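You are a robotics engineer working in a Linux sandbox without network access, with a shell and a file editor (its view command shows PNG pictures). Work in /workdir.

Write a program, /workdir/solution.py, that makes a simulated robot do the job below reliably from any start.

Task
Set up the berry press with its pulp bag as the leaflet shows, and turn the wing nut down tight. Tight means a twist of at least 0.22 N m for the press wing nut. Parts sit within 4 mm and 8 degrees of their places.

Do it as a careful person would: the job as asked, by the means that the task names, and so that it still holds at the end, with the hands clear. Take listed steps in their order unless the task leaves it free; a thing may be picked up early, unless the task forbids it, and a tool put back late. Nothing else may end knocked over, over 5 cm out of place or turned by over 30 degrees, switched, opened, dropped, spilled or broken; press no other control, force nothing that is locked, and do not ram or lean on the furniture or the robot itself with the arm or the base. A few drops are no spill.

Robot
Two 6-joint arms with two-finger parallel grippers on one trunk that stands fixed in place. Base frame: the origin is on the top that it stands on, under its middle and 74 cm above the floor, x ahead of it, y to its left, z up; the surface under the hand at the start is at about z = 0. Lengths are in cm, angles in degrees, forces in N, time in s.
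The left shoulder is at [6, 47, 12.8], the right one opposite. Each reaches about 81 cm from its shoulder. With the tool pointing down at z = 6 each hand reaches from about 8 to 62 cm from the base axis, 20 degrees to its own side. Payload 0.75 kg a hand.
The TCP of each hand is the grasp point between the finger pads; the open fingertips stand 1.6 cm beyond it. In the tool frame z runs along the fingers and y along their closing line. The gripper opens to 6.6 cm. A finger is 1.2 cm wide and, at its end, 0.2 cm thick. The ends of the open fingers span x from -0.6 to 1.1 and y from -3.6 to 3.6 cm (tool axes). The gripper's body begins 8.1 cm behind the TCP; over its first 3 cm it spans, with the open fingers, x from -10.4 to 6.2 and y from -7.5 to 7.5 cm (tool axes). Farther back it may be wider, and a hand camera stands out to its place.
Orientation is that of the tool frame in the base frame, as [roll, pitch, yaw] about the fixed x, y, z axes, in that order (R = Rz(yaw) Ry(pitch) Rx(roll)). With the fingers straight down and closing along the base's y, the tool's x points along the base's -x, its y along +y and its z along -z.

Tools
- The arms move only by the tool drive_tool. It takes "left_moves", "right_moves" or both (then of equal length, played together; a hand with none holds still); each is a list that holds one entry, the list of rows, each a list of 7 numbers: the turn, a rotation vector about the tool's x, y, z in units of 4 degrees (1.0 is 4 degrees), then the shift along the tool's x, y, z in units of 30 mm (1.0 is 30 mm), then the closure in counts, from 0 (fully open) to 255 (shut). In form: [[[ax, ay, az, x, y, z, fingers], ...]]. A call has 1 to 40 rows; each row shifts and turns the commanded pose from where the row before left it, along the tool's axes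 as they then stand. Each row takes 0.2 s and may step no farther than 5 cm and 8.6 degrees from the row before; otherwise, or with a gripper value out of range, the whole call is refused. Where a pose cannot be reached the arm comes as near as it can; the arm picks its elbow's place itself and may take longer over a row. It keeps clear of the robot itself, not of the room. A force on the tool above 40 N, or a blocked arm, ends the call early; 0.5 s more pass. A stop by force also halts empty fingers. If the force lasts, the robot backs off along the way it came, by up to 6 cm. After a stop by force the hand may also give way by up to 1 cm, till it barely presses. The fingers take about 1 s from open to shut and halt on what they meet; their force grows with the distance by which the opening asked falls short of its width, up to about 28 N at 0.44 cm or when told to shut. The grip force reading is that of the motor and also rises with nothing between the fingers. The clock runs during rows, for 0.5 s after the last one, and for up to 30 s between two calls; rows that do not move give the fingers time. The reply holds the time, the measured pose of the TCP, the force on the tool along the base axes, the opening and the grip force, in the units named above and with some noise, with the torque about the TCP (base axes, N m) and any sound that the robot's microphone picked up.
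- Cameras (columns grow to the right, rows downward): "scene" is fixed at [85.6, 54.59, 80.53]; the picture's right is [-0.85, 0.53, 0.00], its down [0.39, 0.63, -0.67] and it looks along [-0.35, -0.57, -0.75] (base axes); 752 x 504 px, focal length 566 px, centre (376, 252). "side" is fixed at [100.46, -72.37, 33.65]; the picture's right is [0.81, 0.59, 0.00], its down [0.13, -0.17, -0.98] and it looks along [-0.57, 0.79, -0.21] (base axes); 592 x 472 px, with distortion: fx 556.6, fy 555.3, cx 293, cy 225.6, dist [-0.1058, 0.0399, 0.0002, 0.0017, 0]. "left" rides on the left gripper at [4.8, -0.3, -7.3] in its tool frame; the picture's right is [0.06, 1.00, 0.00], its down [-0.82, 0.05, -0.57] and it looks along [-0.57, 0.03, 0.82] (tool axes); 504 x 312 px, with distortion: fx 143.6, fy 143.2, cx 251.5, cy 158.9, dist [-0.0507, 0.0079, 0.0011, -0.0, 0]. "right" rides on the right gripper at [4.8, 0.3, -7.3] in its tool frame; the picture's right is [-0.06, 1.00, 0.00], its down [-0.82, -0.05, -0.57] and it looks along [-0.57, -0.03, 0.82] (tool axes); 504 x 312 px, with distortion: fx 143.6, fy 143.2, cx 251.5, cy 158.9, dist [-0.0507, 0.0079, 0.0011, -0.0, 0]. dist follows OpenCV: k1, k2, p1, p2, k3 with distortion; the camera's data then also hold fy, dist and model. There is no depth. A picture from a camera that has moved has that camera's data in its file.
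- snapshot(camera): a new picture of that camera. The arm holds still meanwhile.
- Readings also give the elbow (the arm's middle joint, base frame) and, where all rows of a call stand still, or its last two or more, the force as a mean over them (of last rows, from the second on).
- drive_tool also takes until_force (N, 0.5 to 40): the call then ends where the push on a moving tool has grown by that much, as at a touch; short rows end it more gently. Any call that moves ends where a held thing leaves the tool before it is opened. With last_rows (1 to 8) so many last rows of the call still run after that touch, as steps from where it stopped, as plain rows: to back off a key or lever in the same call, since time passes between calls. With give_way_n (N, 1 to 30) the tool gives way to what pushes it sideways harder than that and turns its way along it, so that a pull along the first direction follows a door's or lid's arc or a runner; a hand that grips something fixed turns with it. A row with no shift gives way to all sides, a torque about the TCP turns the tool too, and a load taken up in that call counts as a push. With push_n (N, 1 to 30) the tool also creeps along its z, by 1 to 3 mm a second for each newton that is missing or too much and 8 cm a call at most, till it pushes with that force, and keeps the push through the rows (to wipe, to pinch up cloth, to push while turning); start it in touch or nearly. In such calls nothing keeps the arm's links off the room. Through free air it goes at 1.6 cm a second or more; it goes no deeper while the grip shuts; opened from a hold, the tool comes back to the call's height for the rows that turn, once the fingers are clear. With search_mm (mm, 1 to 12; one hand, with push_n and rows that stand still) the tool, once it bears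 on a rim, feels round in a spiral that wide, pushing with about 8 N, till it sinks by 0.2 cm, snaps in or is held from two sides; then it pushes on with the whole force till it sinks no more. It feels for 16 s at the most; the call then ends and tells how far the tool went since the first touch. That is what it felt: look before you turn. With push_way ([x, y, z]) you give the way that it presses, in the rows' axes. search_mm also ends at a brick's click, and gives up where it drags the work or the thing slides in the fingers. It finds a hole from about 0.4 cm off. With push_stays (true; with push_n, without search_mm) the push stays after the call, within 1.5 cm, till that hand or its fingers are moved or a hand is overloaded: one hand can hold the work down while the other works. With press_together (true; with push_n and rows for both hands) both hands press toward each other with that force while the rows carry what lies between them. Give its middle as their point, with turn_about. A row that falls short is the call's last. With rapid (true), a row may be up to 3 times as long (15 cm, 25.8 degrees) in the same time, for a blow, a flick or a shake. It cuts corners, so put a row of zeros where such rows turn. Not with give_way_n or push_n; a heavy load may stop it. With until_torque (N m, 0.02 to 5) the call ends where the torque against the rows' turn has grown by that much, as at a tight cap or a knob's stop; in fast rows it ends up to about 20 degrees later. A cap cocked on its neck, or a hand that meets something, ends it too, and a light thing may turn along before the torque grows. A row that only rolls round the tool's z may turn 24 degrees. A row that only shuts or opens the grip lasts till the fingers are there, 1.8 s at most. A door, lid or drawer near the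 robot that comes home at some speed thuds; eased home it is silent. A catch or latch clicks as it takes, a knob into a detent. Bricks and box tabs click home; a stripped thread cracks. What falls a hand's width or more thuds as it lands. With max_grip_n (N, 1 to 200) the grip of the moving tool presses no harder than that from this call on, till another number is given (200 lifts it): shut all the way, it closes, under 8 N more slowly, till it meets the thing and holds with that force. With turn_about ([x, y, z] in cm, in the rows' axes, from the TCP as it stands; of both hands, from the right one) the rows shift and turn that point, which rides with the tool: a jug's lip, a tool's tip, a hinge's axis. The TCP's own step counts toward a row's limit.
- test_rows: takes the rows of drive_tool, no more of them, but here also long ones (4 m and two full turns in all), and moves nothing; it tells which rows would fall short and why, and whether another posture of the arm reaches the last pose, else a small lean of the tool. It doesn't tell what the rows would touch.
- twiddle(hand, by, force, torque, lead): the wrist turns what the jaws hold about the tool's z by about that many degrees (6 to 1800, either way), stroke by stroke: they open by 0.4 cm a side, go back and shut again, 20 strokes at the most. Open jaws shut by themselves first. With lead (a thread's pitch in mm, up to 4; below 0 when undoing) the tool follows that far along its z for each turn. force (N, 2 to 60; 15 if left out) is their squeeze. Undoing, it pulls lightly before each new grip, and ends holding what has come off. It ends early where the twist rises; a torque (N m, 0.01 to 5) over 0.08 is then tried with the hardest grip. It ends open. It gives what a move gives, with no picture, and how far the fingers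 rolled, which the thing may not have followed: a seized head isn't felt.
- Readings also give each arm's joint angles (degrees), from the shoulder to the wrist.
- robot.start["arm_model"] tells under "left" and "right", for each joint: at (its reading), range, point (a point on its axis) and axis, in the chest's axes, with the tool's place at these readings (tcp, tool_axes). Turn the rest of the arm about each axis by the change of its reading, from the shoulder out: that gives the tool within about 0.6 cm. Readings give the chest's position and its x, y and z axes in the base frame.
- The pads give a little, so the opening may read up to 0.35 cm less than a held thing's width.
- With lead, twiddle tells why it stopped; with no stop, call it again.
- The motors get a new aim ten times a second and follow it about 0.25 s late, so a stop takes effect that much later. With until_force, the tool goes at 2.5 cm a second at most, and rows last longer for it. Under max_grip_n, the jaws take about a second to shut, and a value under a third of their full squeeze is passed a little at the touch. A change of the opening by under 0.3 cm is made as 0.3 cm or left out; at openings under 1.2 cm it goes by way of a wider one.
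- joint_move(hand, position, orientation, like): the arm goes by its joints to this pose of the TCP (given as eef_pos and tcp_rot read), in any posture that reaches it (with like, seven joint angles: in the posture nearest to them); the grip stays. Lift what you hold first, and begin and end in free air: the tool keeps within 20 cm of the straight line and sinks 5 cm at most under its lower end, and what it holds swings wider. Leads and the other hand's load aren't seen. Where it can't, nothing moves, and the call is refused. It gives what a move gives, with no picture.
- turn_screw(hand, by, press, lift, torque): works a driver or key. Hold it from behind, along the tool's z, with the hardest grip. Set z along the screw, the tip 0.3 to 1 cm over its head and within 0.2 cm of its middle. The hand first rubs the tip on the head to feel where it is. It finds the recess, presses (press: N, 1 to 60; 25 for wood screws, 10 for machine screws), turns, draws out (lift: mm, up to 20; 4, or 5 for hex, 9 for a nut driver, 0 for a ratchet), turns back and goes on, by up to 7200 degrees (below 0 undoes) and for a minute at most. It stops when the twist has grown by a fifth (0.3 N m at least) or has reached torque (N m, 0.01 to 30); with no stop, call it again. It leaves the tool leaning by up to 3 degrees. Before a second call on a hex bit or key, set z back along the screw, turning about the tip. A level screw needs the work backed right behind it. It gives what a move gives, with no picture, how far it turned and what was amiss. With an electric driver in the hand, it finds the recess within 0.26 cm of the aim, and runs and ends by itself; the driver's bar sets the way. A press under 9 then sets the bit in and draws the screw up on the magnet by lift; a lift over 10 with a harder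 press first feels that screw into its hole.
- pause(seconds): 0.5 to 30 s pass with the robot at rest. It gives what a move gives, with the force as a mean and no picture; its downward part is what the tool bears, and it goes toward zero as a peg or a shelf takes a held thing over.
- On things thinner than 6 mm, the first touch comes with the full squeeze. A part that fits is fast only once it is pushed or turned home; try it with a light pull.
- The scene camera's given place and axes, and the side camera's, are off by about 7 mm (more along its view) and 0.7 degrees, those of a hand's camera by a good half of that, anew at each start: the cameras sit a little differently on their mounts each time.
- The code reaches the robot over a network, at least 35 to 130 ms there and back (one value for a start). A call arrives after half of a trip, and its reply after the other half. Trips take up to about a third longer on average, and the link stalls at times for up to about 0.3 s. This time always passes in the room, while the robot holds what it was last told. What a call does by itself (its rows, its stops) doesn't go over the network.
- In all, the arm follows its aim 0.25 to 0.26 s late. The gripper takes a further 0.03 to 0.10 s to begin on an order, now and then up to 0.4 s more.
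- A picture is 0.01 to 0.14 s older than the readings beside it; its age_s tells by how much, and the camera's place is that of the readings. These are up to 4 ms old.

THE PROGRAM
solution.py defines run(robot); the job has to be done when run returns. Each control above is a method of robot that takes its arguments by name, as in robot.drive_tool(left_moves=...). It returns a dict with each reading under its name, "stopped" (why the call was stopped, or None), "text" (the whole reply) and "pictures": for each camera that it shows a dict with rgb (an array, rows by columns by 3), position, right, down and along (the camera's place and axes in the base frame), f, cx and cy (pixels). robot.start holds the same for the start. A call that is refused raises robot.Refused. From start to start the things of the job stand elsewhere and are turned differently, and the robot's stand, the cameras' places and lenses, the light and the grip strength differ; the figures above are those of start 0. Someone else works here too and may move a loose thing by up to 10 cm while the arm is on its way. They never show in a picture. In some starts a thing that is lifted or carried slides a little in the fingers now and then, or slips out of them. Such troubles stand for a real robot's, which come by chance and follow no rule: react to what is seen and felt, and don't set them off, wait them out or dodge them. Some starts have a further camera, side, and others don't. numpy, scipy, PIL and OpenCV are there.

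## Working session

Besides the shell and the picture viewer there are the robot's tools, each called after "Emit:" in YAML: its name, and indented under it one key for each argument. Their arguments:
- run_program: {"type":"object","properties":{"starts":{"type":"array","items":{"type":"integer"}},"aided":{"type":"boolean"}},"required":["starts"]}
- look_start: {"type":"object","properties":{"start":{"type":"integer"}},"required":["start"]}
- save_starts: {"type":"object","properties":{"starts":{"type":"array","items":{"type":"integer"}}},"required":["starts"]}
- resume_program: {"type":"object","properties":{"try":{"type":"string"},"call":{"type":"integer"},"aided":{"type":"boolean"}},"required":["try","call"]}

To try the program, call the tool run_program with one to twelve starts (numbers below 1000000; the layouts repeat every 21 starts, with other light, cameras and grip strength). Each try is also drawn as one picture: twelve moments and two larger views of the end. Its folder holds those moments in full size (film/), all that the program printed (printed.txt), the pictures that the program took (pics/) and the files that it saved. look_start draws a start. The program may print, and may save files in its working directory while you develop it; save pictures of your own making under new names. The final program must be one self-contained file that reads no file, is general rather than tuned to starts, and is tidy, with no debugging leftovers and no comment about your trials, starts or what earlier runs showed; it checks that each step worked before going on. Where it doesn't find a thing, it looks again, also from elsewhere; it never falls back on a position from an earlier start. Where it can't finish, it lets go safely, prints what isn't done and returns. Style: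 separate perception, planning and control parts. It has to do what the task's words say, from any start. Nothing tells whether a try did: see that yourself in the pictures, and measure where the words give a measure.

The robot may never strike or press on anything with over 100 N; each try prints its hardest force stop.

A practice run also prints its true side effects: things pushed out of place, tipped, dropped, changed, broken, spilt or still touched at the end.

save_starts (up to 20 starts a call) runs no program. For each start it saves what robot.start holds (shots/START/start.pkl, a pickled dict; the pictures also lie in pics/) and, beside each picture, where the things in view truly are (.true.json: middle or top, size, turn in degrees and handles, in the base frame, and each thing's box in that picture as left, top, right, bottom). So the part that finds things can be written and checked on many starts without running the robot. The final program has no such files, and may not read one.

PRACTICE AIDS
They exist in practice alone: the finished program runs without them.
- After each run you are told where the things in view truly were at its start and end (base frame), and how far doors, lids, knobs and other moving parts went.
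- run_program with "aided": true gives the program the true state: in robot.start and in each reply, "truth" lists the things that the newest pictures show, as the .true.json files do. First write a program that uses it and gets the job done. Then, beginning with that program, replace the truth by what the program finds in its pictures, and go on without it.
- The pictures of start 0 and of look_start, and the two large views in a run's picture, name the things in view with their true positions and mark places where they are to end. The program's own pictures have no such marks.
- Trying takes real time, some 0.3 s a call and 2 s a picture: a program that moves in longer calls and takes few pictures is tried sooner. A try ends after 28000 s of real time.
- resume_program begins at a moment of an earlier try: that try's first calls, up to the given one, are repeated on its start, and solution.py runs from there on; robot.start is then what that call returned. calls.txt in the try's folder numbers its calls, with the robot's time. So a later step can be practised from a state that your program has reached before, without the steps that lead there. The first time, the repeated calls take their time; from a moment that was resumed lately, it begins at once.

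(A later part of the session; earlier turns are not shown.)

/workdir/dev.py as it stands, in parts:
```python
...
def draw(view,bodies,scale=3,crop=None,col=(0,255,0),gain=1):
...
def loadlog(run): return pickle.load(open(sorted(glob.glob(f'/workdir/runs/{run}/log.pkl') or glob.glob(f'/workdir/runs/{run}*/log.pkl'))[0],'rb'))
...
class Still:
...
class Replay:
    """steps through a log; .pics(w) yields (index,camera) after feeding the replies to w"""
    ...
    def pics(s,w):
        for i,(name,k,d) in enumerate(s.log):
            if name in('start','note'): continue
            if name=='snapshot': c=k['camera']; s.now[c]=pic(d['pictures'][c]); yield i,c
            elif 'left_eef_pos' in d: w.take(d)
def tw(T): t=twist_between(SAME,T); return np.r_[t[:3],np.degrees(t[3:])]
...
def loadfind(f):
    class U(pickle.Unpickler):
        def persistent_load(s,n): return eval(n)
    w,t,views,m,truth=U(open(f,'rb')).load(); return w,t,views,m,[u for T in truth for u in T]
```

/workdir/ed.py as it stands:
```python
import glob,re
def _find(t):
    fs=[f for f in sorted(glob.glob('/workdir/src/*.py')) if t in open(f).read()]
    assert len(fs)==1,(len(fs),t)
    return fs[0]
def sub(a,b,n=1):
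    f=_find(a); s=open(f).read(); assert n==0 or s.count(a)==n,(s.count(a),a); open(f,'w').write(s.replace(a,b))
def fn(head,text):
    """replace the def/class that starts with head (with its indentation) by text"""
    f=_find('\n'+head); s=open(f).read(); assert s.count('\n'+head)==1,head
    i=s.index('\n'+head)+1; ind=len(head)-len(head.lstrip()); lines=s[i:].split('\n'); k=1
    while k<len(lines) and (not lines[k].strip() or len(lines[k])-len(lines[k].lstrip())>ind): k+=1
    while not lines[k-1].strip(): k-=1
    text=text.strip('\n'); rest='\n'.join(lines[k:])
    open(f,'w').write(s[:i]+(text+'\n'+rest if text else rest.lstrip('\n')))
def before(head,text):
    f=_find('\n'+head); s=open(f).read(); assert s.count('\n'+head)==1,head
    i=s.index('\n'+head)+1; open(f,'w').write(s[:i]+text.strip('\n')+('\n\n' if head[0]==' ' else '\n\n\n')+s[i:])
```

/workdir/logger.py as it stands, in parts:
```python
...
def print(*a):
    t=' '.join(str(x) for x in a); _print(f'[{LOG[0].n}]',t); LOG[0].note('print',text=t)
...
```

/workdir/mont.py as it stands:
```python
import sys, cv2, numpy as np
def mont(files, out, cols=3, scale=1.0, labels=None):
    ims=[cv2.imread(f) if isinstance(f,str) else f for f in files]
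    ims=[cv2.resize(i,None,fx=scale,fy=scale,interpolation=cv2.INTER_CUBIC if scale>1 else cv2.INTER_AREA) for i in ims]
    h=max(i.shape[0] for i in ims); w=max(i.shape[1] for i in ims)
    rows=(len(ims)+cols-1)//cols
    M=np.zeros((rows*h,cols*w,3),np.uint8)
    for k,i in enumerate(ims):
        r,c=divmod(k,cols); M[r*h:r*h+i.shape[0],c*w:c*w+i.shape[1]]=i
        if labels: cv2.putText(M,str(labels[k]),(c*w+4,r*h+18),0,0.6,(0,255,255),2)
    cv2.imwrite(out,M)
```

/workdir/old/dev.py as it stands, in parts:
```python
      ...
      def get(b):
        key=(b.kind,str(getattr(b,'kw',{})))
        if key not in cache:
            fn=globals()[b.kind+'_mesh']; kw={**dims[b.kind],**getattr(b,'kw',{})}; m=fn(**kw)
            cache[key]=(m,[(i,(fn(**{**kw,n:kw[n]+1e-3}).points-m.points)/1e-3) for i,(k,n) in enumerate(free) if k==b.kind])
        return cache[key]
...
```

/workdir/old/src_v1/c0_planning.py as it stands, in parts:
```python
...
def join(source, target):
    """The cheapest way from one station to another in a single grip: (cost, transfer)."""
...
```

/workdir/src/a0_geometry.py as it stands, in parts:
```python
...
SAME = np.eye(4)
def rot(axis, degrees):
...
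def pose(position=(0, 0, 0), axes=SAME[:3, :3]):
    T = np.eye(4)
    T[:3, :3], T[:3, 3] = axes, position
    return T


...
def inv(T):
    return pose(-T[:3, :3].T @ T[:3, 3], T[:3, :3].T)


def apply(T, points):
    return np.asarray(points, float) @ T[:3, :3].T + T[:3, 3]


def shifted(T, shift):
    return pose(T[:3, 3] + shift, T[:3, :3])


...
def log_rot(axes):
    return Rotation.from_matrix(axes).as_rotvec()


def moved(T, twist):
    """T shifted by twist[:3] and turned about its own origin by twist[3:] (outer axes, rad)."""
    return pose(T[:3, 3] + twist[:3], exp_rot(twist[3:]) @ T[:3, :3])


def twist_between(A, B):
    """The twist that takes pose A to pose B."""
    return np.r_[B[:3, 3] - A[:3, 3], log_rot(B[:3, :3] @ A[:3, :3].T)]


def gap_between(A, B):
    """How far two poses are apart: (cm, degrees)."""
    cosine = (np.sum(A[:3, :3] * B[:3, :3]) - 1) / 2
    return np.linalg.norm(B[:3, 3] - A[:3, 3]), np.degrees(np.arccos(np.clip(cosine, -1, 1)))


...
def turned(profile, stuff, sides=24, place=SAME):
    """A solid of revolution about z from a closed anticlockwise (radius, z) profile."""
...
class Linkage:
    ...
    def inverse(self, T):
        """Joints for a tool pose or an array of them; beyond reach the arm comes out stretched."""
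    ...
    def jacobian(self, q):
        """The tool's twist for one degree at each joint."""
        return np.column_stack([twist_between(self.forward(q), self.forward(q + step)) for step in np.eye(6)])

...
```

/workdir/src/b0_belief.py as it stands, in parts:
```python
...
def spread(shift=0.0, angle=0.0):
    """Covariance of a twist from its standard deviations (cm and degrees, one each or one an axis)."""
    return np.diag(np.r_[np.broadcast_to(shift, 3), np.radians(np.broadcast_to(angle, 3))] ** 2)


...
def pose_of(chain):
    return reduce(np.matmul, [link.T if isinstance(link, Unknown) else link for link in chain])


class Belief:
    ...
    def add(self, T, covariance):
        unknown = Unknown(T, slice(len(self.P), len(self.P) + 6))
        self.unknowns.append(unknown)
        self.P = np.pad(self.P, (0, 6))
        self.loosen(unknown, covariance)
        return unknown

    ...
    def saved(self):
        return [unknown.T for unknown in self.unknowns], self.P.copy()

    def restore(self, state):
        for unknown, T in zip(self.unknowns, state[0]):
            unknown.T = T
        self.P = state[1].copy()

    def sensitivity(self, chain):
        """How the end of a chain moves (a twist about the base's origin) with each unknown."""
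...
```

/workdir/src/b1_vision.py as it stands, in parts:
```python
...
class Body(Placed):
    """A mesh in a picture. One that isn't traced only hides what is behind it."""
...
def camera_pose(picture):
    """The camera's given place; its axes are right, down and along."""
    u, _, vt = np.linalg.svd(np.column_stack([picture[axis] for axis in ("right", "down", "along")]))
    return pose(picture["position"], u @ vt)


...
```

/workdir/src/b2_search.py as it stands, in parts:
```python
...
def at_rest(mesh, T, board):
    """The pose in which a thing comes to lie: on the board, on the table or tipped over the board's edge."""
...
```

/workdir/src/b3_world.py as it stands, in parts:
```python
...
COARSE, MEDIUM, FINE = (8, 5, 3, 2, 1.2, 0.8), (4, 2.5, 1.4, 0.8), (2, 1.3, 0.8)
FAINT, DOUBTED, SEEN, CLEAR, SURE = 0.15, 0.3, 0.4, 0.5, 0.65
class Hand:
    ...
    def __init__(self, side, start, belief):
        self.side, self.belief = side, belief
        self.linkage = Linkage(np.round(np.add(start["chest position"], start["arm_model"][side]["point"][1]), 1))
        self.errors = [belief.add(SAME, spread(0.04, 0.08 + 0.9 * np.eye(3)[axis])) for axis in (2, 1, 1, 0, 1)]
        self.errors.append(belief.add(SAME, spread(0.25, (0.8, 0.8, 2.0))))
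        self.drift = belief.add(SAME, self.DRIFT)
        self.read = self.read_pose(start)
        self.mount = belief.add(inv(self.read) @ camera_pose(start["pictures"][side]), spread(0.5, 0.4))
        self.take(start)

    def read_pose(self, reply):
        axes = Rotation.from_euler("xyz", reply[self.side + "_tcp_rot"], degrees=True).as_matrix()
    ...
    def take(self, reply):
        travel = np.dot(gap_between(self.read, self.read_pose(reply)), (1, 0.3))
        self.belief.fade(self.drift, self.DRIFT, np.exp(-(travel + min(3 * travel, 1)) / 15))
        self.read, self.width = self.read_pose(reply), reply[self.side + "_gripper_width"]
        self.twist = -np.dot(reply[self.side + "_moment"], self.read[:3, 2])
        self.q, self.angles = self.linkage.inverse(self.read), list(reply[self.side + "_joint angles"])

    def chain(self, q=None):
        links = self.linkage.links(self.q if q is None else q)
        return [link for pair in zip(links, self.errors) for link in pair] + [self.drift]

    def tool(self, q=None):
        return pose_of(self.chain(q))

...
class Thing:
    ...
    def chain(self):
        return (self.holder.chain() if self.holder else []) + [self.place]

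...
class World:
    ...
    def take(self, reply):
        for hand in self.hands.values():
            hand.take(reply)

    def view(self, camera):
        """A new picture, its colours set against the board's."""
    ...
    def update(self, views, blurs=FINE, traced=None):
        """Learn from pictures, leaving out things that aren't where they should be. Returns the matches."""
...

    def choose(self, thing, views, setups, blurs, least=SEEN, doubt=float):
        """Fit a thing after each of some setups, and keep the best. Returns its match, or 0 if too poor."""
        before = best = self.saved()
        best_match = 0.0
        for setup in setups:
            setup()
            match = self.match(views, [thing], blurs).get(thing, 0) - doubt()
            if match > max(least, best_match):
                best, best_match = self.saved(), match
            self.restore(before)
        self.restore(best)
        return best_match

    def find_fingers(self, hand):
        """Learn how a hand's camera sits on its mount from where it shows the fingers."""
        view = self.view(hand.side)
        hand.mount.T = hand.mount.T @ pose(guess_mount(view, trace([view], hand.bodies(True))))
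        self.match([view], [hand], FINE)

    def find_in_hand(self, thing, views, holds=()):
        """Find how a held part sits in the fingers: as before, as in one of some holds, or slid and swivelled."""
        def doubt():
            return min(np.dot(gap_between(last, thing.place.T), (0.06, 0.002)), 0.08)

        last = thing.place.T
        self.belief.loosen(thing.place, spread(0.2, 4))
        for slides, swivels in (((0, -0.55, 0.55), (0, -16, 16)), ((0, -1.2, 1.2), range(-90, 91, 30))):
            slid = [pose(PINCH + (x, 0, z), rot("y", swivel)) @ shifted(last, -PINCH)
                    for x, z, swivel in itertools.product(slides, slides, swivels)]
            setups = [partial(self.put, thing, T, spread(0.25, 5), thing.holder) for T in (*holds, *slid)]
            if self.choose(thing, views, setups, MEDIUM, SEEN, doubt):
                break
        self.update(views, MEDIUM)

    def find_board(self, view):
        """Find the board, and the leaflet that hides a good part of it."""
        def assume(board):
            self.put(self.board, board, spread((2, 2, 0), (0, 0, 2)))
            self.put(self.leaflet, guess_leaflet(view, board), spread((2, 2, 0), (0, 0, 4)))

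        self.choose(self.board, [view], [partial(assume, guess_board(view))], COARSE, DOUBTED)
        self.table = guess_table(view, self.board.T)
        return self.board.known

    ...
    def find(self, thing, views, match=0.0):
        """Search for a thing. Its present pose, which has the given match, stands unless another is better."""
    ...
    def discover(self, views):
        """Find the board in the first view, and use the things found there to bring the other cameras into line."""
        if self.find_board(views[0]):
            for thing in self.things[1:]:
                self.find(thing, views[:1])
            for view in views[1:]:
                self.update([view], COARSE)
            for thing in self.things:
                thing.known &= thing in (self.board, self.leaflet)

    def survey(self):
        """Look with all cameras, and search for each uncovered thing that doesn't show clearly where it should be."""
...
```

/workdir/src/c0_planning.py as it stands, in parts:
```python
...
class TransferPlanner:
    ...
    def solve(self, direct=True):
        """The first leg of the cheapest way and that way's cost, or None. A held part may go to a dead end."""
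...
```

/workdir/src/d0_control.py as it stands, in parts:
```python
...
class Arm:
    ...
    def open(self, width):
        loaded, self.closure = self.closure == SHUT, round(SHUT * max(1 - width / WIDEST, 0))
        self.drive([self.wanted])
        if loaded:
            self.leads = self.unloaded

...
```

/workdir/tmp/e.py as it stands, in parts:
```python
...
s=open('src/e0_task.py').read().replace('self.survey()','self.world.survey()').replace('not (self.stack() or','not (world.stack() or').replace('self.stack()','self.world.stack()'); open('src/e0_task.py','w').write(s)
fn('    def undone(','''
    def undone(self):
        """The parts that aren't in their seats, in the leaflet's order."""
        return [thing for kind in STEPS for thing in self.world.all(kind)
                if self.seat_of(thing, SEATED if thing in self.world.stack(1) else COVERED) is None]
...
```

View /workdir/tmp/a.png

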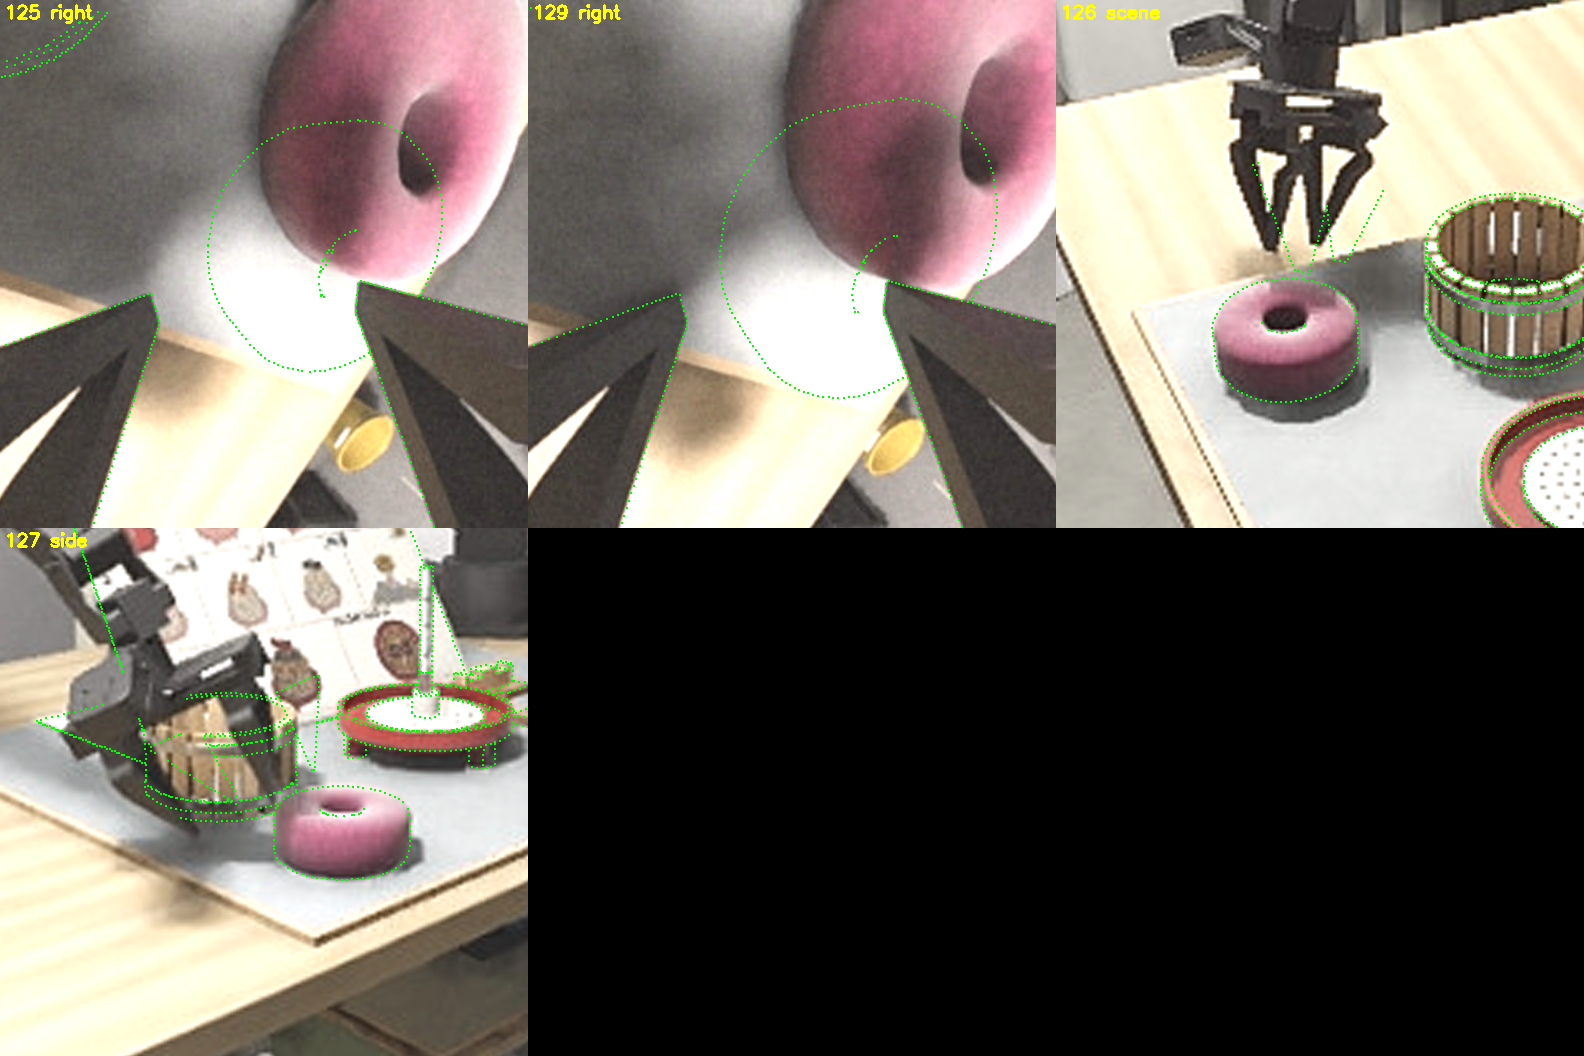

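```bash
cd /workdir && export OMP_NUM_THREADS=1 OPENBLAS_NUM_THREADS=1 && cat > t9.py <<'E'
from dev import *
A={'left':[],'right':[]}
for run in sorted(glob.glob('runs/03[245]*')+glob.glob('runs/029*')):
    L=loadlog(os.path.basename(run)); o={}
    for name,k,d in L:
        if name!='note' and 'left_eef_pos' in d: s=d
        if name=='snapshot' and k['camera']=='scene': truth=d['truth']
        if k=='look' and len(d['views'])==4 and d['n']<900:
            b=[u for u in truth if 'base' in u['name']][0]; off=np.r_[d['things'][1][0][:2,3]-b['centre'][:2],0]
            for c in A:
                R=pose(s[c+'_eef_pos'],Rotation.from_euler('xyz',s[c+'_tcp_rot'],degrees=True).as_matrix()); o[c]=tw(inv(R)@shifted(d['hands'][c][0],-off))
    print(run[5:],*[np.round(o[c],1) for c in A])
    if not run.endswith(('5_start19','4_start12')):
        for c in A: A[c].append(o[c])
for c in A: print(np.mean(A[c],0),np.std(A[c],0))
r=Replay('035_start19'); w=World(r)
for i,c in r.pics(w):
    if r.log[i][2]['n']==10: break
d=[d for name,k,d in r.log if k=='look'][0]; KINDS=[t.kind for t in w.things]
B=[Body(kind.mesh,[t[0]]) for kind,t in zip(KINDS,d['things']) if t[1]]; v=w.view('right'); a=draw(v,B,2,(52,0,400,200)); v.T=[d for name,k,d in r.log if k=='look'][3]['views'][-1][2]
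mont([a,draw(v,B,2,(52,0,400,200))],'tmp/a.png',2,1.0,['prior','after'])
E
python t9.py
```

```text
029_start0 [ 0.2  0.  -0.2  1.1 -0.2 -2.3] [ 0.1  0.  -0.3 -0.8 -0.  -2.3]
029_start4 [0.2 0.1 0.1 0.3 1.1 0.2] [ 0.1 -0.1 -0.1 -1.8  0.2  0.6]
029_start6 [ 0.2 -0.1 -0.4  3.3 -1.5 -3.2] [ 0.1  0.1 -0.2  2.   0.9  0.5]
029_start7 [-0.   0.1 -0.2 -0.8 -0.9  4.6] [-0.   0.2 -0.7  0.6 -0.8 -0.8]
032_start10 [ 0.1  0.3  0.1 -3.9  1.5  5.5] [ 0.1  0.1 -0.7 -0.5  0.2  2. ]
032_start11 [ 0.3 -0.1 -0.2 -1.7 -1.  -0.8] [-0.1  0.1 -0.4  1.3 -0.9 -5.2]
032_start13 [-0.1 -0.2 -0.3  1.6 -1.4  5.8] [ 0.   0.2 -0.5 -1.  -1.   0.7]
032_start2 [ 0.3  0.2 -0.1 -1.1  1.9  2.4] [ 0.  -0.  -0.3  1.   0.2  0.4]
032_start5 [ 0.4 -0.1 -0.4  1.8  0.4 -2.7] [-0.1  0.1 -0.3 -0.7 -1.1  2. ]
032_start9 [ 0.2  0.2 -0.1 -0.9  0.9  4. ] [-0.   0.1 -0.3  1.5 -0.3 -0.7]
034_start1 [-0.1 -0.1 -0.2 -0.9 -1.6 -1.8] [ 1.   0.2  0.2  0.2 -0.2  1.6]
034_start12 [-0.2  0.1 -0.3 -3.1 -0.5  0.4] [ 0.2  0.1 -0.9  0.4  1.4 -3.4]
034_start14 [ 0.3  0.2 -0.1  0.2  1.5  2.9] [ 0.   0.2 -0.4 -2.5 -0.7 -3.1]
034_start15 [ 0.1  0.1 -0.  -0.8  0.1  0.9] [-0.1  0.3 -0.8 -0.9 -1.6  0.4]
034_start16 [-0.2  0.1 -0.1  1.4 -1.7  1.3] [ 0.4  0.2 -0.1 -0.1  0.4 -1.3]
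034_start17 [ 0.3  0.1 -0.  -2.1  0.6 -1. ] [-0.3  0.3 -0.5 -2.6 -3.3  3. ]
035_start12 [-0.4  0.2 -0.1 -3.  -0.4  0.6] [ 0.4  0.  -0.2  0.4  1.4 -3.1]
035_start18 [ 0.5  0.  -0.4  2.6  0.5 -1.5] [-0.6  0.2 -0.5 -2.2 -2.2 -2.1]
035_start19 [ 0.   0.4  0.1 -0.3  2.   1.9] [-0.6  2.5 -1.5 -2.6 -0.8 -1.1]
035_start20 [ 0.5 -0.1 -0.3  2.3  0.9 -2.6] [-0.3  0.2 -0.2  2.2 -1.9  0.3]
[ 0.14  0.05 -0.17 -0.03  0.04  0.68] [0.22 0.13 0.15 1.95 1.13 2.85]
[ 0.02  0.12 -0.35 -0.23 -0.6  -0.4 ] [0.32 0.1  0.25 1.45 1.13 2.07]
```

View /workdir/tmp/a.png

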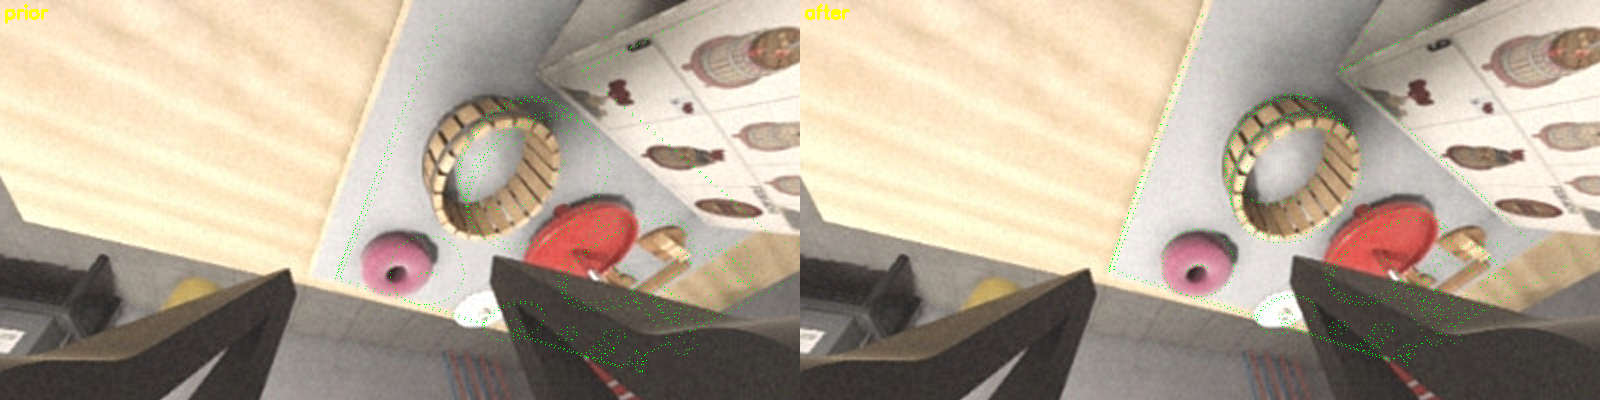

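```bash
cd /workdir && export OMP_NUM_THREADS=1 OPENBLAS_NUM_THREADS=1 && cat > t9.py <<'E'
from dev import *
W=World(Still(0)); ALL=[]
for run in sorted(glob.glob('runs/03[24]*')+glob.glob('runs/029*')):
    if run.endswith('4_start12'): continue
    r=Replay(os.path.basename(run)); W=World(r); D={'left':[],'right':[]}
    for name,k,d in r.log:
        if name!='note' and 'left_eef_pos' in d: s=d
        if name=='snapshot' and k['camera']=='scene': truth=d['truth']
        if k=='look' and len(d['views'])>=3 and d['n']>110:
            b=[u for u in truth if 'base' in u['name']]
            if not b: continue
            off=np.r_[d['things'][1][0][:2,3]-b[0]['centre'][:2],0]
            for c in D:
                if any(v[1]==c for v in d['views']):
                    R=pose(s[c+'_eef_pos'],Rotation.from_euler('xyz',s[c+'_tcp_rot'],degrees=True).as_matrix())
                    if not any(gap_between(R,x[0])[0]<1 and gap_between(R,x[0])[1]<5 for x in D[c]): D[c].append((R,twist_between(R,shifted(d['hands'][c][0],-off)),off))
    o=''
    for c in D:
        K=W.hands[c].linkage; J=np.array([K.jacobian(K.inverse(R)) for R,t,_ in D[c]]); t=np.array([x[1] for x in D[c]]); y=np.degrees(t[:,3:]).ravel()
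        X=np.degrees(J[:,3:,3:]).reshape(-1,3); p=np.linalg.lstsq(X,y,rcond=None)[0]
        X2=np.vstack([R[:3,:3] for R,_,_ in D[c]]); p2=np.linalg.lstsq(X2,y,rcond=None)[0]
        o+=f' | n{len(t)} pos {np.sqrt((t[:,:3]**2).mean(0))} wrist {np.round(p,1)} r {np.std(y-X@p):.2f} tool r {np.std(y-X2@p2):.2f}'
    print(run[14:],o,'off',D['left'][-1][2][:2])
E
python t9.py | tr -s ' '
```

```text
0 | n28 pos [0.11 0.19 0.21] wrist [-1.1 0.1 -2.2] r 0.15 tool r 0.62 | n20 pos [0.14 0.19 0.21] wrist [ 0.9 0.3 -2.5] r 0.15 tool r 0.33 off [-0.09 -0.06]
4 | n34 pos [0.17 0.26 0.18] wrist [0.5 0.9 0.1] r 0.23 tool r 0.48 | n20 pos [0.48 0.43 0.38] wrist [1.7 0.5 0.4] r 0.18 tool r 0.62 off [-0.38 0.11]
6 | n35 pos [0.43 0.51 0.68] wrist [-3.4 -0.7 -2.6] r 0.30 tool r 1.69 | n20 pos [0.21 0.23 0.31] wrist [-2.2 0.5 0.9] r 0.24 tool r 1.06 off [ 0.12 -0.49]
7 | n37 pos [0.21 0.23 0.19] wrist [ 1.1 -1. 4.2] r 0.25 tool r 0.76 | n24 pos [0.36 0.26 0.66] wrist [-0.3 -0.9 -0.8] r 0.18 tool r 0.49 off [ 0.29 -0.23]
10 | n38 pos [0.43 0.6 0.67] wrist [4.3 0.5 4.6] r 0.43 tool r 2.17 | n15 pos [0.17 0.39 0.5 ] wrist [0.4 0.4 1.9] r 0.19 tool r 0.28 off [-0.06 0.21]
11 | n36 pos [0.33 0.37 0.22] wrist [ 1.7 -1.5 -1.1] r 0.21 tool r 1.12 | n17 pos [0.43 0.34 0.34] wrist [-0.9 -0.8 -5.3] r 0.40 tool r 0.59 off [0.51 0.26]
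13 | n42 pos [0.27 0.27 0.32] wrist [-1.8 -1. 6. ] r 0.24 tool r 1.06 | n14 pos [0.22 0.13 0.31] wrist [ 1.3 -0.8 0.4] r 0.18 tool r 0.71 off [ 0.25 -0.13]
2 | n28 pos [0.19 0.24 0.31] wrist [1.9 1.6 2.1] r 0.19 tool r 1.18 | n19 pos [0.19 0.13 0.22] wrist [-1. 0.1 0.6] r 0.24 tool r 0.46 off [-0.09 0.02]
5 | n35 pos [0.16 0.55 0.34] wrist [-1.7 0.8 -2.3] r 0.22 tool r 0.89 | n19 pos [0.21 0.14 0.29] wrist [ 1. -0.9 1.9] r 0.14 tool r 0.65 off [0.1 0.13]
9 | n41 pos [0.11 0.12 0.15] wrist [1.2 0.6 3.8] r 0.15 tool r 0.66 | n11 pos [0.24 0.26 0.23] wrist [-1.5 -0.9 -0.4] r 0.22 tool r 0.76 off [0.15 0.03]
1 | n38 pos [0.32 0.41 0.27] wrist [ 0.6 -1.6 -1.8] r 0.29 tool r 0.90 | n21 pos [0.19 0.11 0.19] wrist [-0.5 -0.1 1.3] r 0.25 tool r 0.25 off [ 0.47 -0.14]
14 | n29 pos [0.13 0.26 0.23] wrist [0.3 1.4 3. ] r 0.12 tool r 0.69 | n26 pos [0.23 0.35 0.53] wrist [ 2.5 -0.3 -3.5] r 0.22 tool r 1.07 off [-0.16 0.11]
15 | n34 pos [0.09 0.11 0.17] wrist [ 0.9 -0.1 0.7] r 0.11 tool r 0.47 | n18 pos [0.24 0.35 0.72] wrist [ 1.4 -1.5 0. ] r 0.12 tool r 0.76 off [0.27 0.08]
16 | n33 pos [0.27 0.16 0.21] wrist [-1.6 -1.1 1.5] r 0.24 tool r 0.85 | n18 pos [0.16 0.23 0.07] wrist [ 0. 0.3 -1.3] r 0.12 tool r 0.15 off [ 0.1 -0.44]
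17 | n41 pos [0.27 0.15 0.37] wrist [ 2.4 -0.1 -1.5] r 0.18 tool r 1.24 | n13 pos [0.55 0.31 0.63] wrist [ 3. -2.7 2.4] r 0.16 tool r 2.03 off [0.33 0.57]
```

```bash
cd /workdir && export OMP_NUM_THREADS=1 OPENBLAS_NUM_THREADS=1 && python - <<'E' | tr -s ' '
s=open('t9.py').read()
i=s.index("        X=np.degrees"); j=s.index("    print(run[14:]")
s=s[:i]+'''        if c=='right': continue
        w=np.array([1,1,1,20,20,20]); Rs=np.array([R[:3,:3] for R,_,_ in D[c]]); Y=(t*w).ravel()
        T=np.concatenate([Rs,0*Rs],1); G=np.concatenate([np.eye(3)+0*Rs,0*Rs],1); Jr=J[:,:,3:]*[[0],[0],[0],[1],[1],[1]]
        for nm,X in (('J',J),('wT',np.concatenate([J[:,:,3:],T],2)),('wG',np.concatenate([J[:,:,3:],G],2)),('rG',np.concatenate([Jr,G],2)),('JT',np.concatenate([J,T],2))):
            X=(X*w[:,None]).reshape(len(Y),-1); p=np.linalg.lstsq(X,Y,rcond=None)[0]; o+=f' {nm} {np.std(Y-X@p):.2f}'+(f' {np.round(p,1)}' if nm in('JT','wG') else '')
'''+"    print(run[14:],o)"
exec(s)
E
```

```text
0 J 0.06 wT 0.14 wG 0.08 [-1. 0.1 -2.2 0.2 0.3 0.2] rG 0.09 JT 0.05 [ 0.5 -0.2 0.1 -1.1 0.1 -1.8 0.1 -0. -0.1]
4 J 0.08 wT 0.11 wG 0.08 [ 0.4 0.9 0.2 0.3 -0. -0.1] rG 0.09 JT 0.08 [ 0.2 0.6 -0.6 0.4 1. 0.3 0. 0. -0.1]
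6 J 0.13 wT 0.37 wG 0.14 [-3.4 -0.8 -2.6 0.5 1.2 0.2] rG 0.28 JT 0.08 [ 1.2 -0.4 0.5 -3.6 -0.4 -1.5 0.2 -0. -0.2]
7 J 0.11 wT 0.17 wG 0.11 [ 1. -1.1 4.2 -0.5 -0.2 0. ] rG 0.14 JT 0.09 [-0.5 -0.3 0.6 1.1 -1.3 3.8 0.1 0. -0.1]
10 J 0.09 wT 0.48 wG 0.19 [ 4.1 0.5 4.7 -0.8 -1.4 -0.1] rG 0.30 JT 0.08 [-1.7 0.5 -0.6 4.7 0.3 3. 0.1 0. 0.1]
11 J 0.12 wT 0.28 wG 0.08 [ 1.7 -1.5 -1.1 -0.9 -0.4 0. ] rG 0.14 JT 0.11 [-0.9 -0.9 1.5 1.8 -2. -1.9 0.2 -0. -0.1]
13 J 0.09 wT 0.20 wG 0.11 [-1.8 -1. 6. 0.2 0.6 0.1] rG 0.17 JT 0.06 [ 0.6 -0.3 0.7 -1.9 -1.1 6.6 0.1 -0. -0.3]
2 J 0.07 wT 0.18 wG 0.10 [ 1.8 1.5 2.1 0. -0.5 -0. ] rG 0.15 JT 0.05 [-0.5 0.9 -1.3 1.9 1.8 1.6 0.1 -0. -0.1]
5 J 0.10 wT 0.20 wG 0.12 [-1.5 0.7 -2.4 0.4 0.6 0.3] rG 0.14 JT 0.07 [ 0.8 -0.1 -0.3 -1.8 1.1 -1.7 0.1 0. -0.2]
9 J 0.06 wT 0.11 wG 0.07 [ 1.1 0.5 3.8 -0.1 -0.3 0. ] rG 0.09 JT 0.04 [-0.3 0.4 -0.6 1.3 0.7 3.4 0.1 0. -0.1]
1 J 0.13 wT 0.21 wG 0.12 [ 0.5 -1.7 -1.8 -0.7 -0.2 0. ] rG 0.19 JT 0.10 [-0.7 -0.5 0.8 0.7 -1.7 -2.4 0.2 -0. -0.1]
14 J 0.08 wT 0.11 wG 0.07 [ 0.4 1.3 3. 0.3 -0. -0. ] rG 0.10 JT 0.07 [ 0.1 0.7 -0.9 0.5 1.4 3. -0. 0. -0.1]
15 J 0.06 wT 0.10 wG 0.06 [ 0.8 -0.1 0.7 -0.2 -0.2 -0.1] rG 0.07 JT 0.04 [-0.4 0. 0. 0.9 -0.2 0.4 0.1 0. 0. ]
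16 J 0.14 wT 0.18 wG 0.08 [-1.6 -1.1 1.6 0.1 0.6 -0.1] rG 0.16 JT 0.12 [ 0.5 -0.2 0.6 -1.7 -1.2 2. 0.1 0. -0.1]
17 J 0.10 wT 0.21 wG 0.07 [ 2.4 -0.2 -1.5 -0.5 -0.5 -0.1] rG 0.17 JT 0.09 [-0.7 -0.1 0.4 2.4 -0.6 -2. 0. 0. -0. ]
```

```bash
cd /workdir && export OMP_NUM_THREADS=1 OPENBLAS_NUM_THREADS=1 && cat > tmp/e.py <<'E'
import sys; sys.path.insert(0,'/workdir')
from ed import *
s=open('src/b0_belief.py').read()
s+='''
    def gain(self, A, noise):
        return np.linalg.solve(A @ self.P @ A.T + noise ** 2 * np.eye(len(A)), A @ self.P).T

    def pin(self, chain, noise):
        """Take the end of a chain to lie within some noise of its believed position, however it may be turned."""
        A = self.sensitivity(chain)
        A = A[:3] + np.cross(A[3:].T, pose_of(chain)[:3, 3]).T
        self.P -= self.gain(A, noise) @ A @ self.P

    def steer(self, chain, turn_vector):
        """Turn the end of a chain about its own axes, by the likeliest change of the unknowns."""
        change = self.gain(self.sensitivity(chain)[3:], 0.0) @ pose_of(chain)[:3, :3] @ turn_vector
        for unknown in self.unknowns:
            unknown.T = moved(unknown.T, change[unknown.slot])
'''
open('src/b0_belief.py','w').write(s)
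sub('''        self.errors = [belief.add(SAME, spread(0.04, 0.08 + 0.9 * np.eye(3)[axis])) for axis in (2, 1, 1, 0, 1)]
        self.errors.append(belief.add(SAME, spread(0.25, (0.8, 0.8, 2.0))))
''','''        self.errors = [belief.add(SAME, spread(0.04, 0.08 + offset * np.eye(3)[axis]))
                       for axis, offset in ((2, 1.2), (1, 1.0), (1, 1.2), (0, 2.8), (1, 2.0))]
        self.errors.append(belief.add(SAME, spread(0.2, (0.6, 0.6, 3.0))))
''')
sub('''        self.take(start)
''','''        self.take(start)
        belief.pin(self.chain(), 0.5)
''')
fn('    def choose(','''
    def choose(self, things, views, setups, blurs, least=SEEN, doubt=float):
        """Fit some things after each of some setups, and keep the best. Returns its match, or 0 if too poor."""
        before = best = self.saved()
        best_match = 0.0
        for setup in setups:
            setup()
            match = np.mean(list(self.match(views, things, blurs).values()) or 0) - doubt()
            if match > max(least, best_match):
                best, best_match = self.saved(), match
            self.restore(before)
        self.restore(best)
        return best_match
''')
sub('self.choose(thing,','self.choose([thing],',0); sub('self.choose(self.board,','self.choose([self.board],')
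before('    def find_in_hand(','''
    def find_camera(self, view):
        """Bring a camera into line with the known things. On a hand it may be turned by several degrees."""
        angles = np.radians((0,) if view.chain[0] in self.stands.values() else (0, -5, 5))
        setups = [partial(self.belief.steer, view.chain, (*way, 0)) for way in itertools.product(angles, angles)]
        return self.choose(self.things, [view], setups, COARSE, DOUBTED)
''')
sub('''                self.update([view], COARSE)
''','''                self.find_camera(view)
''')
E
python tmp/e.py; cat > t12.py <<'E'
"""t12.py runs sd n: first alignment of the hand cameras with faked extra errors of the readings"""
from dev import *
rng=np.random.default_rng(1); SD=float(sys.argv[2])
for run in sorted(glob.glob(f'runs/{sys.argv[1]}')):
    o=''; ref={}
    for trial in range(int(sys.argv[3])):
        r=Replay(os.path.basename(run)); E={c:rng.uniform(-1,1,3)*SD*(trial>0)*np.array([1,.6,1]) for c in('left','right')}
        for d in [r.start]+[d for name,k,d in r.log[1:200] if name!='note' and 'left_tcp_rot' in d]:
            for c in E:
                R=Rotation.from_euler('xyz',d[c+'_tcp_rot'],degrees=True); R2=R*Rotation.from_rotvec(np.radians(E[c])+ref.get(c+'e',0)); d[c+'_tcp_rot']=R2.as_euler('xyz',degrees=True)
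                if d is r.start:
                    p=d['pictures'][c]; T=pose(d[c+'_eef_pos'],R2.as_matrix())@inv(pose(d[c+'_eef_pos'],R.as_matrix()))@camera_pose(p); p.update(position=T[:3,3],right=T[:3,0],down=T[:3,1],along=T[:3,2])
        w=World(r); done=set(); ms=[]; f=w.find_camera; w.find_camera=lambda v: ms.append(f(v)) or ms[-1]
        for i,c in r.pics(w):
            if c in E and c not in done: w.find_fingers(w.hands[c])
            if 'scene' in done and c=='right': break
            done.add(c)
        t0=time.time(); w.survey()
        for c,h in w.hands.items():
            if trial==0: ref[c]=h.tool(); ref[c+'e']=log_rot((inv(h.read)@h.tool())[:3,:3]); o+=f' {np.round(tw(inv(h.read)@h.tool()),1)}'
            elif np.greater(gap_between(ref[c],h.tool()),(.7,1.2)).any(): o+=f' BAD {c} {np.round(E[c])} {np.round(gap_between(ref[c],h.tool()),1)}'
        o+=f' {np.round(ms,2)}'+''.join(' !'+t.kind.name for t in w.things if not t.known)
    print(run[14:],o,f'{time.time()-t0:.0f}s',flush=True)
E
(timeout 550 python t12.py '03[5]*' 9 4 > tmp/a.txt & timeout 550 python t12.py '034*' 9 3 > tmp/b.txt; wait; cat tmp/a.txt tmp/b.txt | tr -s ' ')
```

```text
Traceback (most recent call last):
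  File "/workdir/t12.py", line 18, in <module>
    t0=time.time(); w.survey()
                    ~~~~~~~~^^
  File "/workdir/src/b3_world.py", line 288, in survey
    self.discover([self.view(camera) for camera in cameras])
    ~~~~~~~~~~~~~^^^^^^^^^^^^^^^^^^^^^^^^^^^^^^^^^^^^^^^^^^^
  File "/workdir/src/b3_world.py", line 280, in discover
    self.find_camera(view)
    ~~~~~~~~~~~~~~~~^^^^^^
  File "/workdir/t12.py", line 13, in <lambda>
    w=World(r); done=set(); ms=[]; f=w.find_camera; w.find_camera=lambda v: ms.append(f(v)) or ms[-1]
                                                                                      ~^^^
  File "/workdir/src/b3_world.py", line 205, in find_camera
    angles = np.radians((0,) if view.chain[0] in self.stands.values() else (0, -5, 5))
                                ^^^^^^^^^^^^^^^^^^^^^^^^^^^^^^^^^^^^^
ValueError: The truth value of an array with more than one element is ambiguous. Use a.any() or a.all()
Traceback (most recent call last):
  File "/workdir/t12.py", line 18, in <module>
    t0=time.time(); w.survey()
                    ~~~~~~~~^^
  File "/workdir/src/b3_world.py", line 288, in survey
    self.discover([self.view(camera) for camera in cameras])
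    ~~~~~~~~~~~~~^^^^^^^^^^^^^^^^^^^^^^^^^^^^^^^^^^^^^^^^^^^
  File "/workdir/src/b3_world.py", line 280, in discover
    self.find_camera(view)
    ~~~~~~~~~~~~~~~~^^^^^^
  File "/workdir/t12.py", line 13, in <lambda>
    w=World(r); done=set(); ms=[]; f=w.find_camera; w.find_camera=lambda v: ms.append(f(v)) or ms[-1]
                                                                                      ~^^^
  File "/workdir/src/b3_world.py", line 205, in find_camera
    angles = np.radians((0,) if view.chain[0] in self.stands.values() else (0, -5, 5))
                                ^^^^^^^^^^^^^^^^^^^^^^^^^^^^^^^^^^^^^
ValueError: The truth value of an array with more than one element is ambiguous. Use a.any() or a.all()
```

```bash
cd /workdir && export OMP_NUM_THREADS=1 OPENBLAS_NUM_THREADS=1 && cat > tmp/e.py <<'E'
import sys; sys.path.insert(0,'/workdir')
from ed import *
fn('    def find_camera(','''
    def find_camera(self, view):
        """Bring a camera into line with the known things, starting from several turns of it."""
        turns = itertools.product(np.array([0, -13, 13]) / view.focal[0], repeat=2)
        setups = [partial(self.belief.steer, view.chain, (*way, 0)) for way in turns]
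        return self.choose(self.things, [view], setups, COARSE, DOUBTED)
''')
E
python tmp/e.py; (timeout 550 python t12.py '03[5]*' 9 4 > tmp/a.txt & timeout 550 python t12.py '034*' 9 3 > tmp/b.txt; wait; cat tmp/a.txt tmp/b.txt | tr -s ' ')
```

```text
12 [-0.5 -0.1 -0.1 -3.1 -0.5 0.4] [ 0.4 -0.3 -0.2 0.7 1.2 -3.3] [0.65 0.56 0.61] [0.68 0.53 0.63] [0.68 0.53 0.64] [0.68 0.53 0.63] 20s
18 [ 0.7 0.4 -0.6 2.6 0.7 -1. ] [-0.1 1.2 -0.7 -2.1 -2.1 -1.5] [0.67 0.55 0.55] [0.68 0.56 0.54] [0.67 0.55 0.54] [0.68 0.55 0.54] 24s
19 [-0.1 -0.6 0.2 -0.3 1.7 1.6] [ 0.9 -0.1 -1. -6.4 -2.3 -0.1] [0.66 0.7 0.57] [0.66 0.69 0.56] [0.66 0.7 0.57] [0.66 0.69 0.57] 20s
20 [-0.4 -0.4 -0. 2.7 0.6 -2.3] [ 0. -0.5 -0.4 2.3 -2. 0.7] [0.6 0.53 0.6 ] [0.6 0.53 0.6 ] [0.6 0.53 0.6 ] [0.6 0.53 0.6 ] 27s
1 [-0.1 -0.4 -0.4 -0.8 -1.8 -1.8] [ 0.1 -0.2 -0.1 0.3 0.3 0.8] [0.62 0.54 0.55] [0.62 0.55 0.56] [0.62 0.56 0.54] 24s
12 [-0.4 -0.4 -0.2 -3.1 -0.5 0.3] [ 0.6 -0.3 -0.3 0.8 1.3 -3.3] [0.67 0.52 0.64] [0.67 0.53 0.64] [0.67 0.53 0.63] 24s
14 [-0.1 -0.4 -0. 0.1 1.1 3.1] [ 0.6 -0.3 -0.6 -2.3 -0.7 -2.7] [0.59 0.61 0.54] [0.58 0.59 0.54] [0.58 0.33 0.49] 24s
15 [-0.4 -0.3 0. -0.7 0.1 1. ] [ 0.1 -0.3 -0.3 -0.8 -1.6 0.3] [0.61 0.67 0.62] [0.61 0.67 0.55] [0.61 0.37 0.61] 21s
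16 [-0.6 0. -0.2 1.1 -1.7 0.6] [-0.4 -0.5 -0.1 0. 0.6 -1.8] [0.69 0.65 0.5 ] [0.7 0.7 0.5] [0.71 0.71 0.5 ] 22s
17 [ 0.6 0.6 -0.2 -2.2 0.5 -0.5] [-0.5 1.1 -0.6 -2.8 -3.2 3.1] [0.71 0.7 0.45] [0.71 0.59 0.45] [0.71 0.7 0.45] 22s
```

```bash
cd /workdir && export OMP_NUM_THREADS=1 OPENBLAS_NUM_THREADS=1 && cat > gw.py <<'E'
"""gw.py prefix: grip widths by kind"""
from dev import *
W={}
for run in sorted(glob.glob(f'runs/{sys.argv[1]}*')):
    for name,k,d in loadlog(os.path.basename(run)):
        if k=='print' and d['text'].startswith('grasp'): kind=d['text'].split()[1]
        if name=='drive_tool' and 'max_grip_n' in k:
            s='left' if 'left_moves' in k else 'right'
            if d[s+'_gripper_width']>.2: W.setdefault(kind,[]).append(round(d[s+'_gripper_width']*100))
for k in W: print(k,sorted(Counter(W[k]).items()))
E
python gw.py '03[245]' | tr -d '(),' ; ls runs/035*/find*.pkl | sed 's/runs.035_start//;s/find_//;s/.pkl//' | tr '\n' ' '; cat > t9.py <<'E'
from dev import *
for f in sorted(glob.glob('runs/03[45]*/find*block.pkl')):
    w,t,views,m,truth=loadfind(f); m=w.find(t,views,m); T=t.T; o=[]
    for roll in (0,90):
        X=at_rest(t.mesh,T@pose(t.mesh.centre,rot('y',roll))@pose(-t.mesh.centre),w.board.T); st=w.saved()
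        o.append(w.choose([t],views,[partial(w.put,t,X,spread((.3,.3,.02),(.2,.2,4)))],MEDIUM,0)); w.restore(st)
    c=apply(T,t.mesh.centre); print(f[5:],np.round(o,2),min((u for u in truth if 'block' in u['name']),key=lambda u:np.linalg.norm(c-u['centre']))['tilt'])
E
python t9.py
```

```text
grate [223 3 224 1 225 1 226 4 227 3 228 4 229 2 230 1]
bag [435 1 438 1 439 1 440 1 441 2 446 2 447 1 448 1 449 1 450 2 456 2]
drum [78 1 79 1 82 2 84 1 85 1 86 2 87 1 88 1 89 1 91 2 92 1 95 1 98 1]
plate [148 6 149 4 150 6 151 12 152 4 153 2]
block [166 2 167 2 168 15 169 7 170 1 171 1 172 3 188 10 189 1 191 8 195 1 198 1]
yoke [254 3 255 2 256 2 257 1 357 3 358 1]
ring [301 3 303 2 304 1 305 1 306 3 307 1 308 1 310 2]
nut [244 1 251 1 252 7 253 1 254 1]
12/120_bag 12/150_bag 12/150_drum 12/417_block 12/446_block 18/221_bag 18/255_bag 18/371_bag 18/371_drum 18/44_grate 18/510_plate 18/594_plate 18/72_grate 18/72_ring 19/127_bag 19/149_bag 19/172_bag 19/195_bag 19/219_bag 19/242_bag 19/264_bag 19/290_bag 19/315_bag 19/320_bag 19/344_bag 19/369_bag 19/374_bag 19/400_bag 19/42_grate 20/117_bag 20/224_plate 20/324_plate 20/538_block 034_start17/find_460_block.pkl [0.77 0.68] 18
035_start12/find_417_block.pkl [0.61 0.71] 90
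035_start12/find_446_block.pkl [0.76 0.69] 0
035_start20/find_538_block.pkl [0.59 0.71] 90
```

```bash
cd /workdir && export OMP_NUM_THREADS=1 OPENBLAS_NUM_THREADS=1 && python tl.py 035_start18 14 36 grate | grep -v " lag " | cut -c1-260; python tl.py 035_start18 | grep -E "# (grasp|lower)" | head -12; python show.py 035_start18 219:h,219:sc,219:si 2.2 240
```

```text
14 LOOK ['scene', 'side', 'left', 'right'] 
14 # grasp grate right cost 1.9 skew 0 base lean 54
19 LOOK ['right', 'scene', 'side']  grate 0.51 [60.19  1.52  0.93] tilt 0.0 err [-0.71  1.22  0.    0.    0.02]
23 LOOK ['right']  grate 0.13 [60.22  1.53  0.92] tilt 0.0
35 # Setback: the right hand is empty
35 # recover
14 # grasp grate right cost 1.9 skew 0 base lean 54
44 # grasp grate left cost 2.3 skew 0 base lean 54
72 # grasp grate left cost 1.1 skew 0 base lean 54
98 # lower grate left cost 1.1 skew 0 base lean 54
216 # grasp bag right cost 1.4 skew 0 base lean 34
255 # grasp bag left cost 3.3 skew 0 base lean 34
276 # lower bag left cost 3.3 skew 0 base lean 34
338 # grasp drum right cost 1.5 skew 0 base lean 45
371 # grasp drum right cost 1.5 skew 0 base lean 45
394 # lower drum right cost 1.5 skew 0 base lean 45
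481 # grasp plate left cost 1.9 skew 0 base lean 18
510 # grasp plate left cost 2.3 skew 0 base lean 45
```

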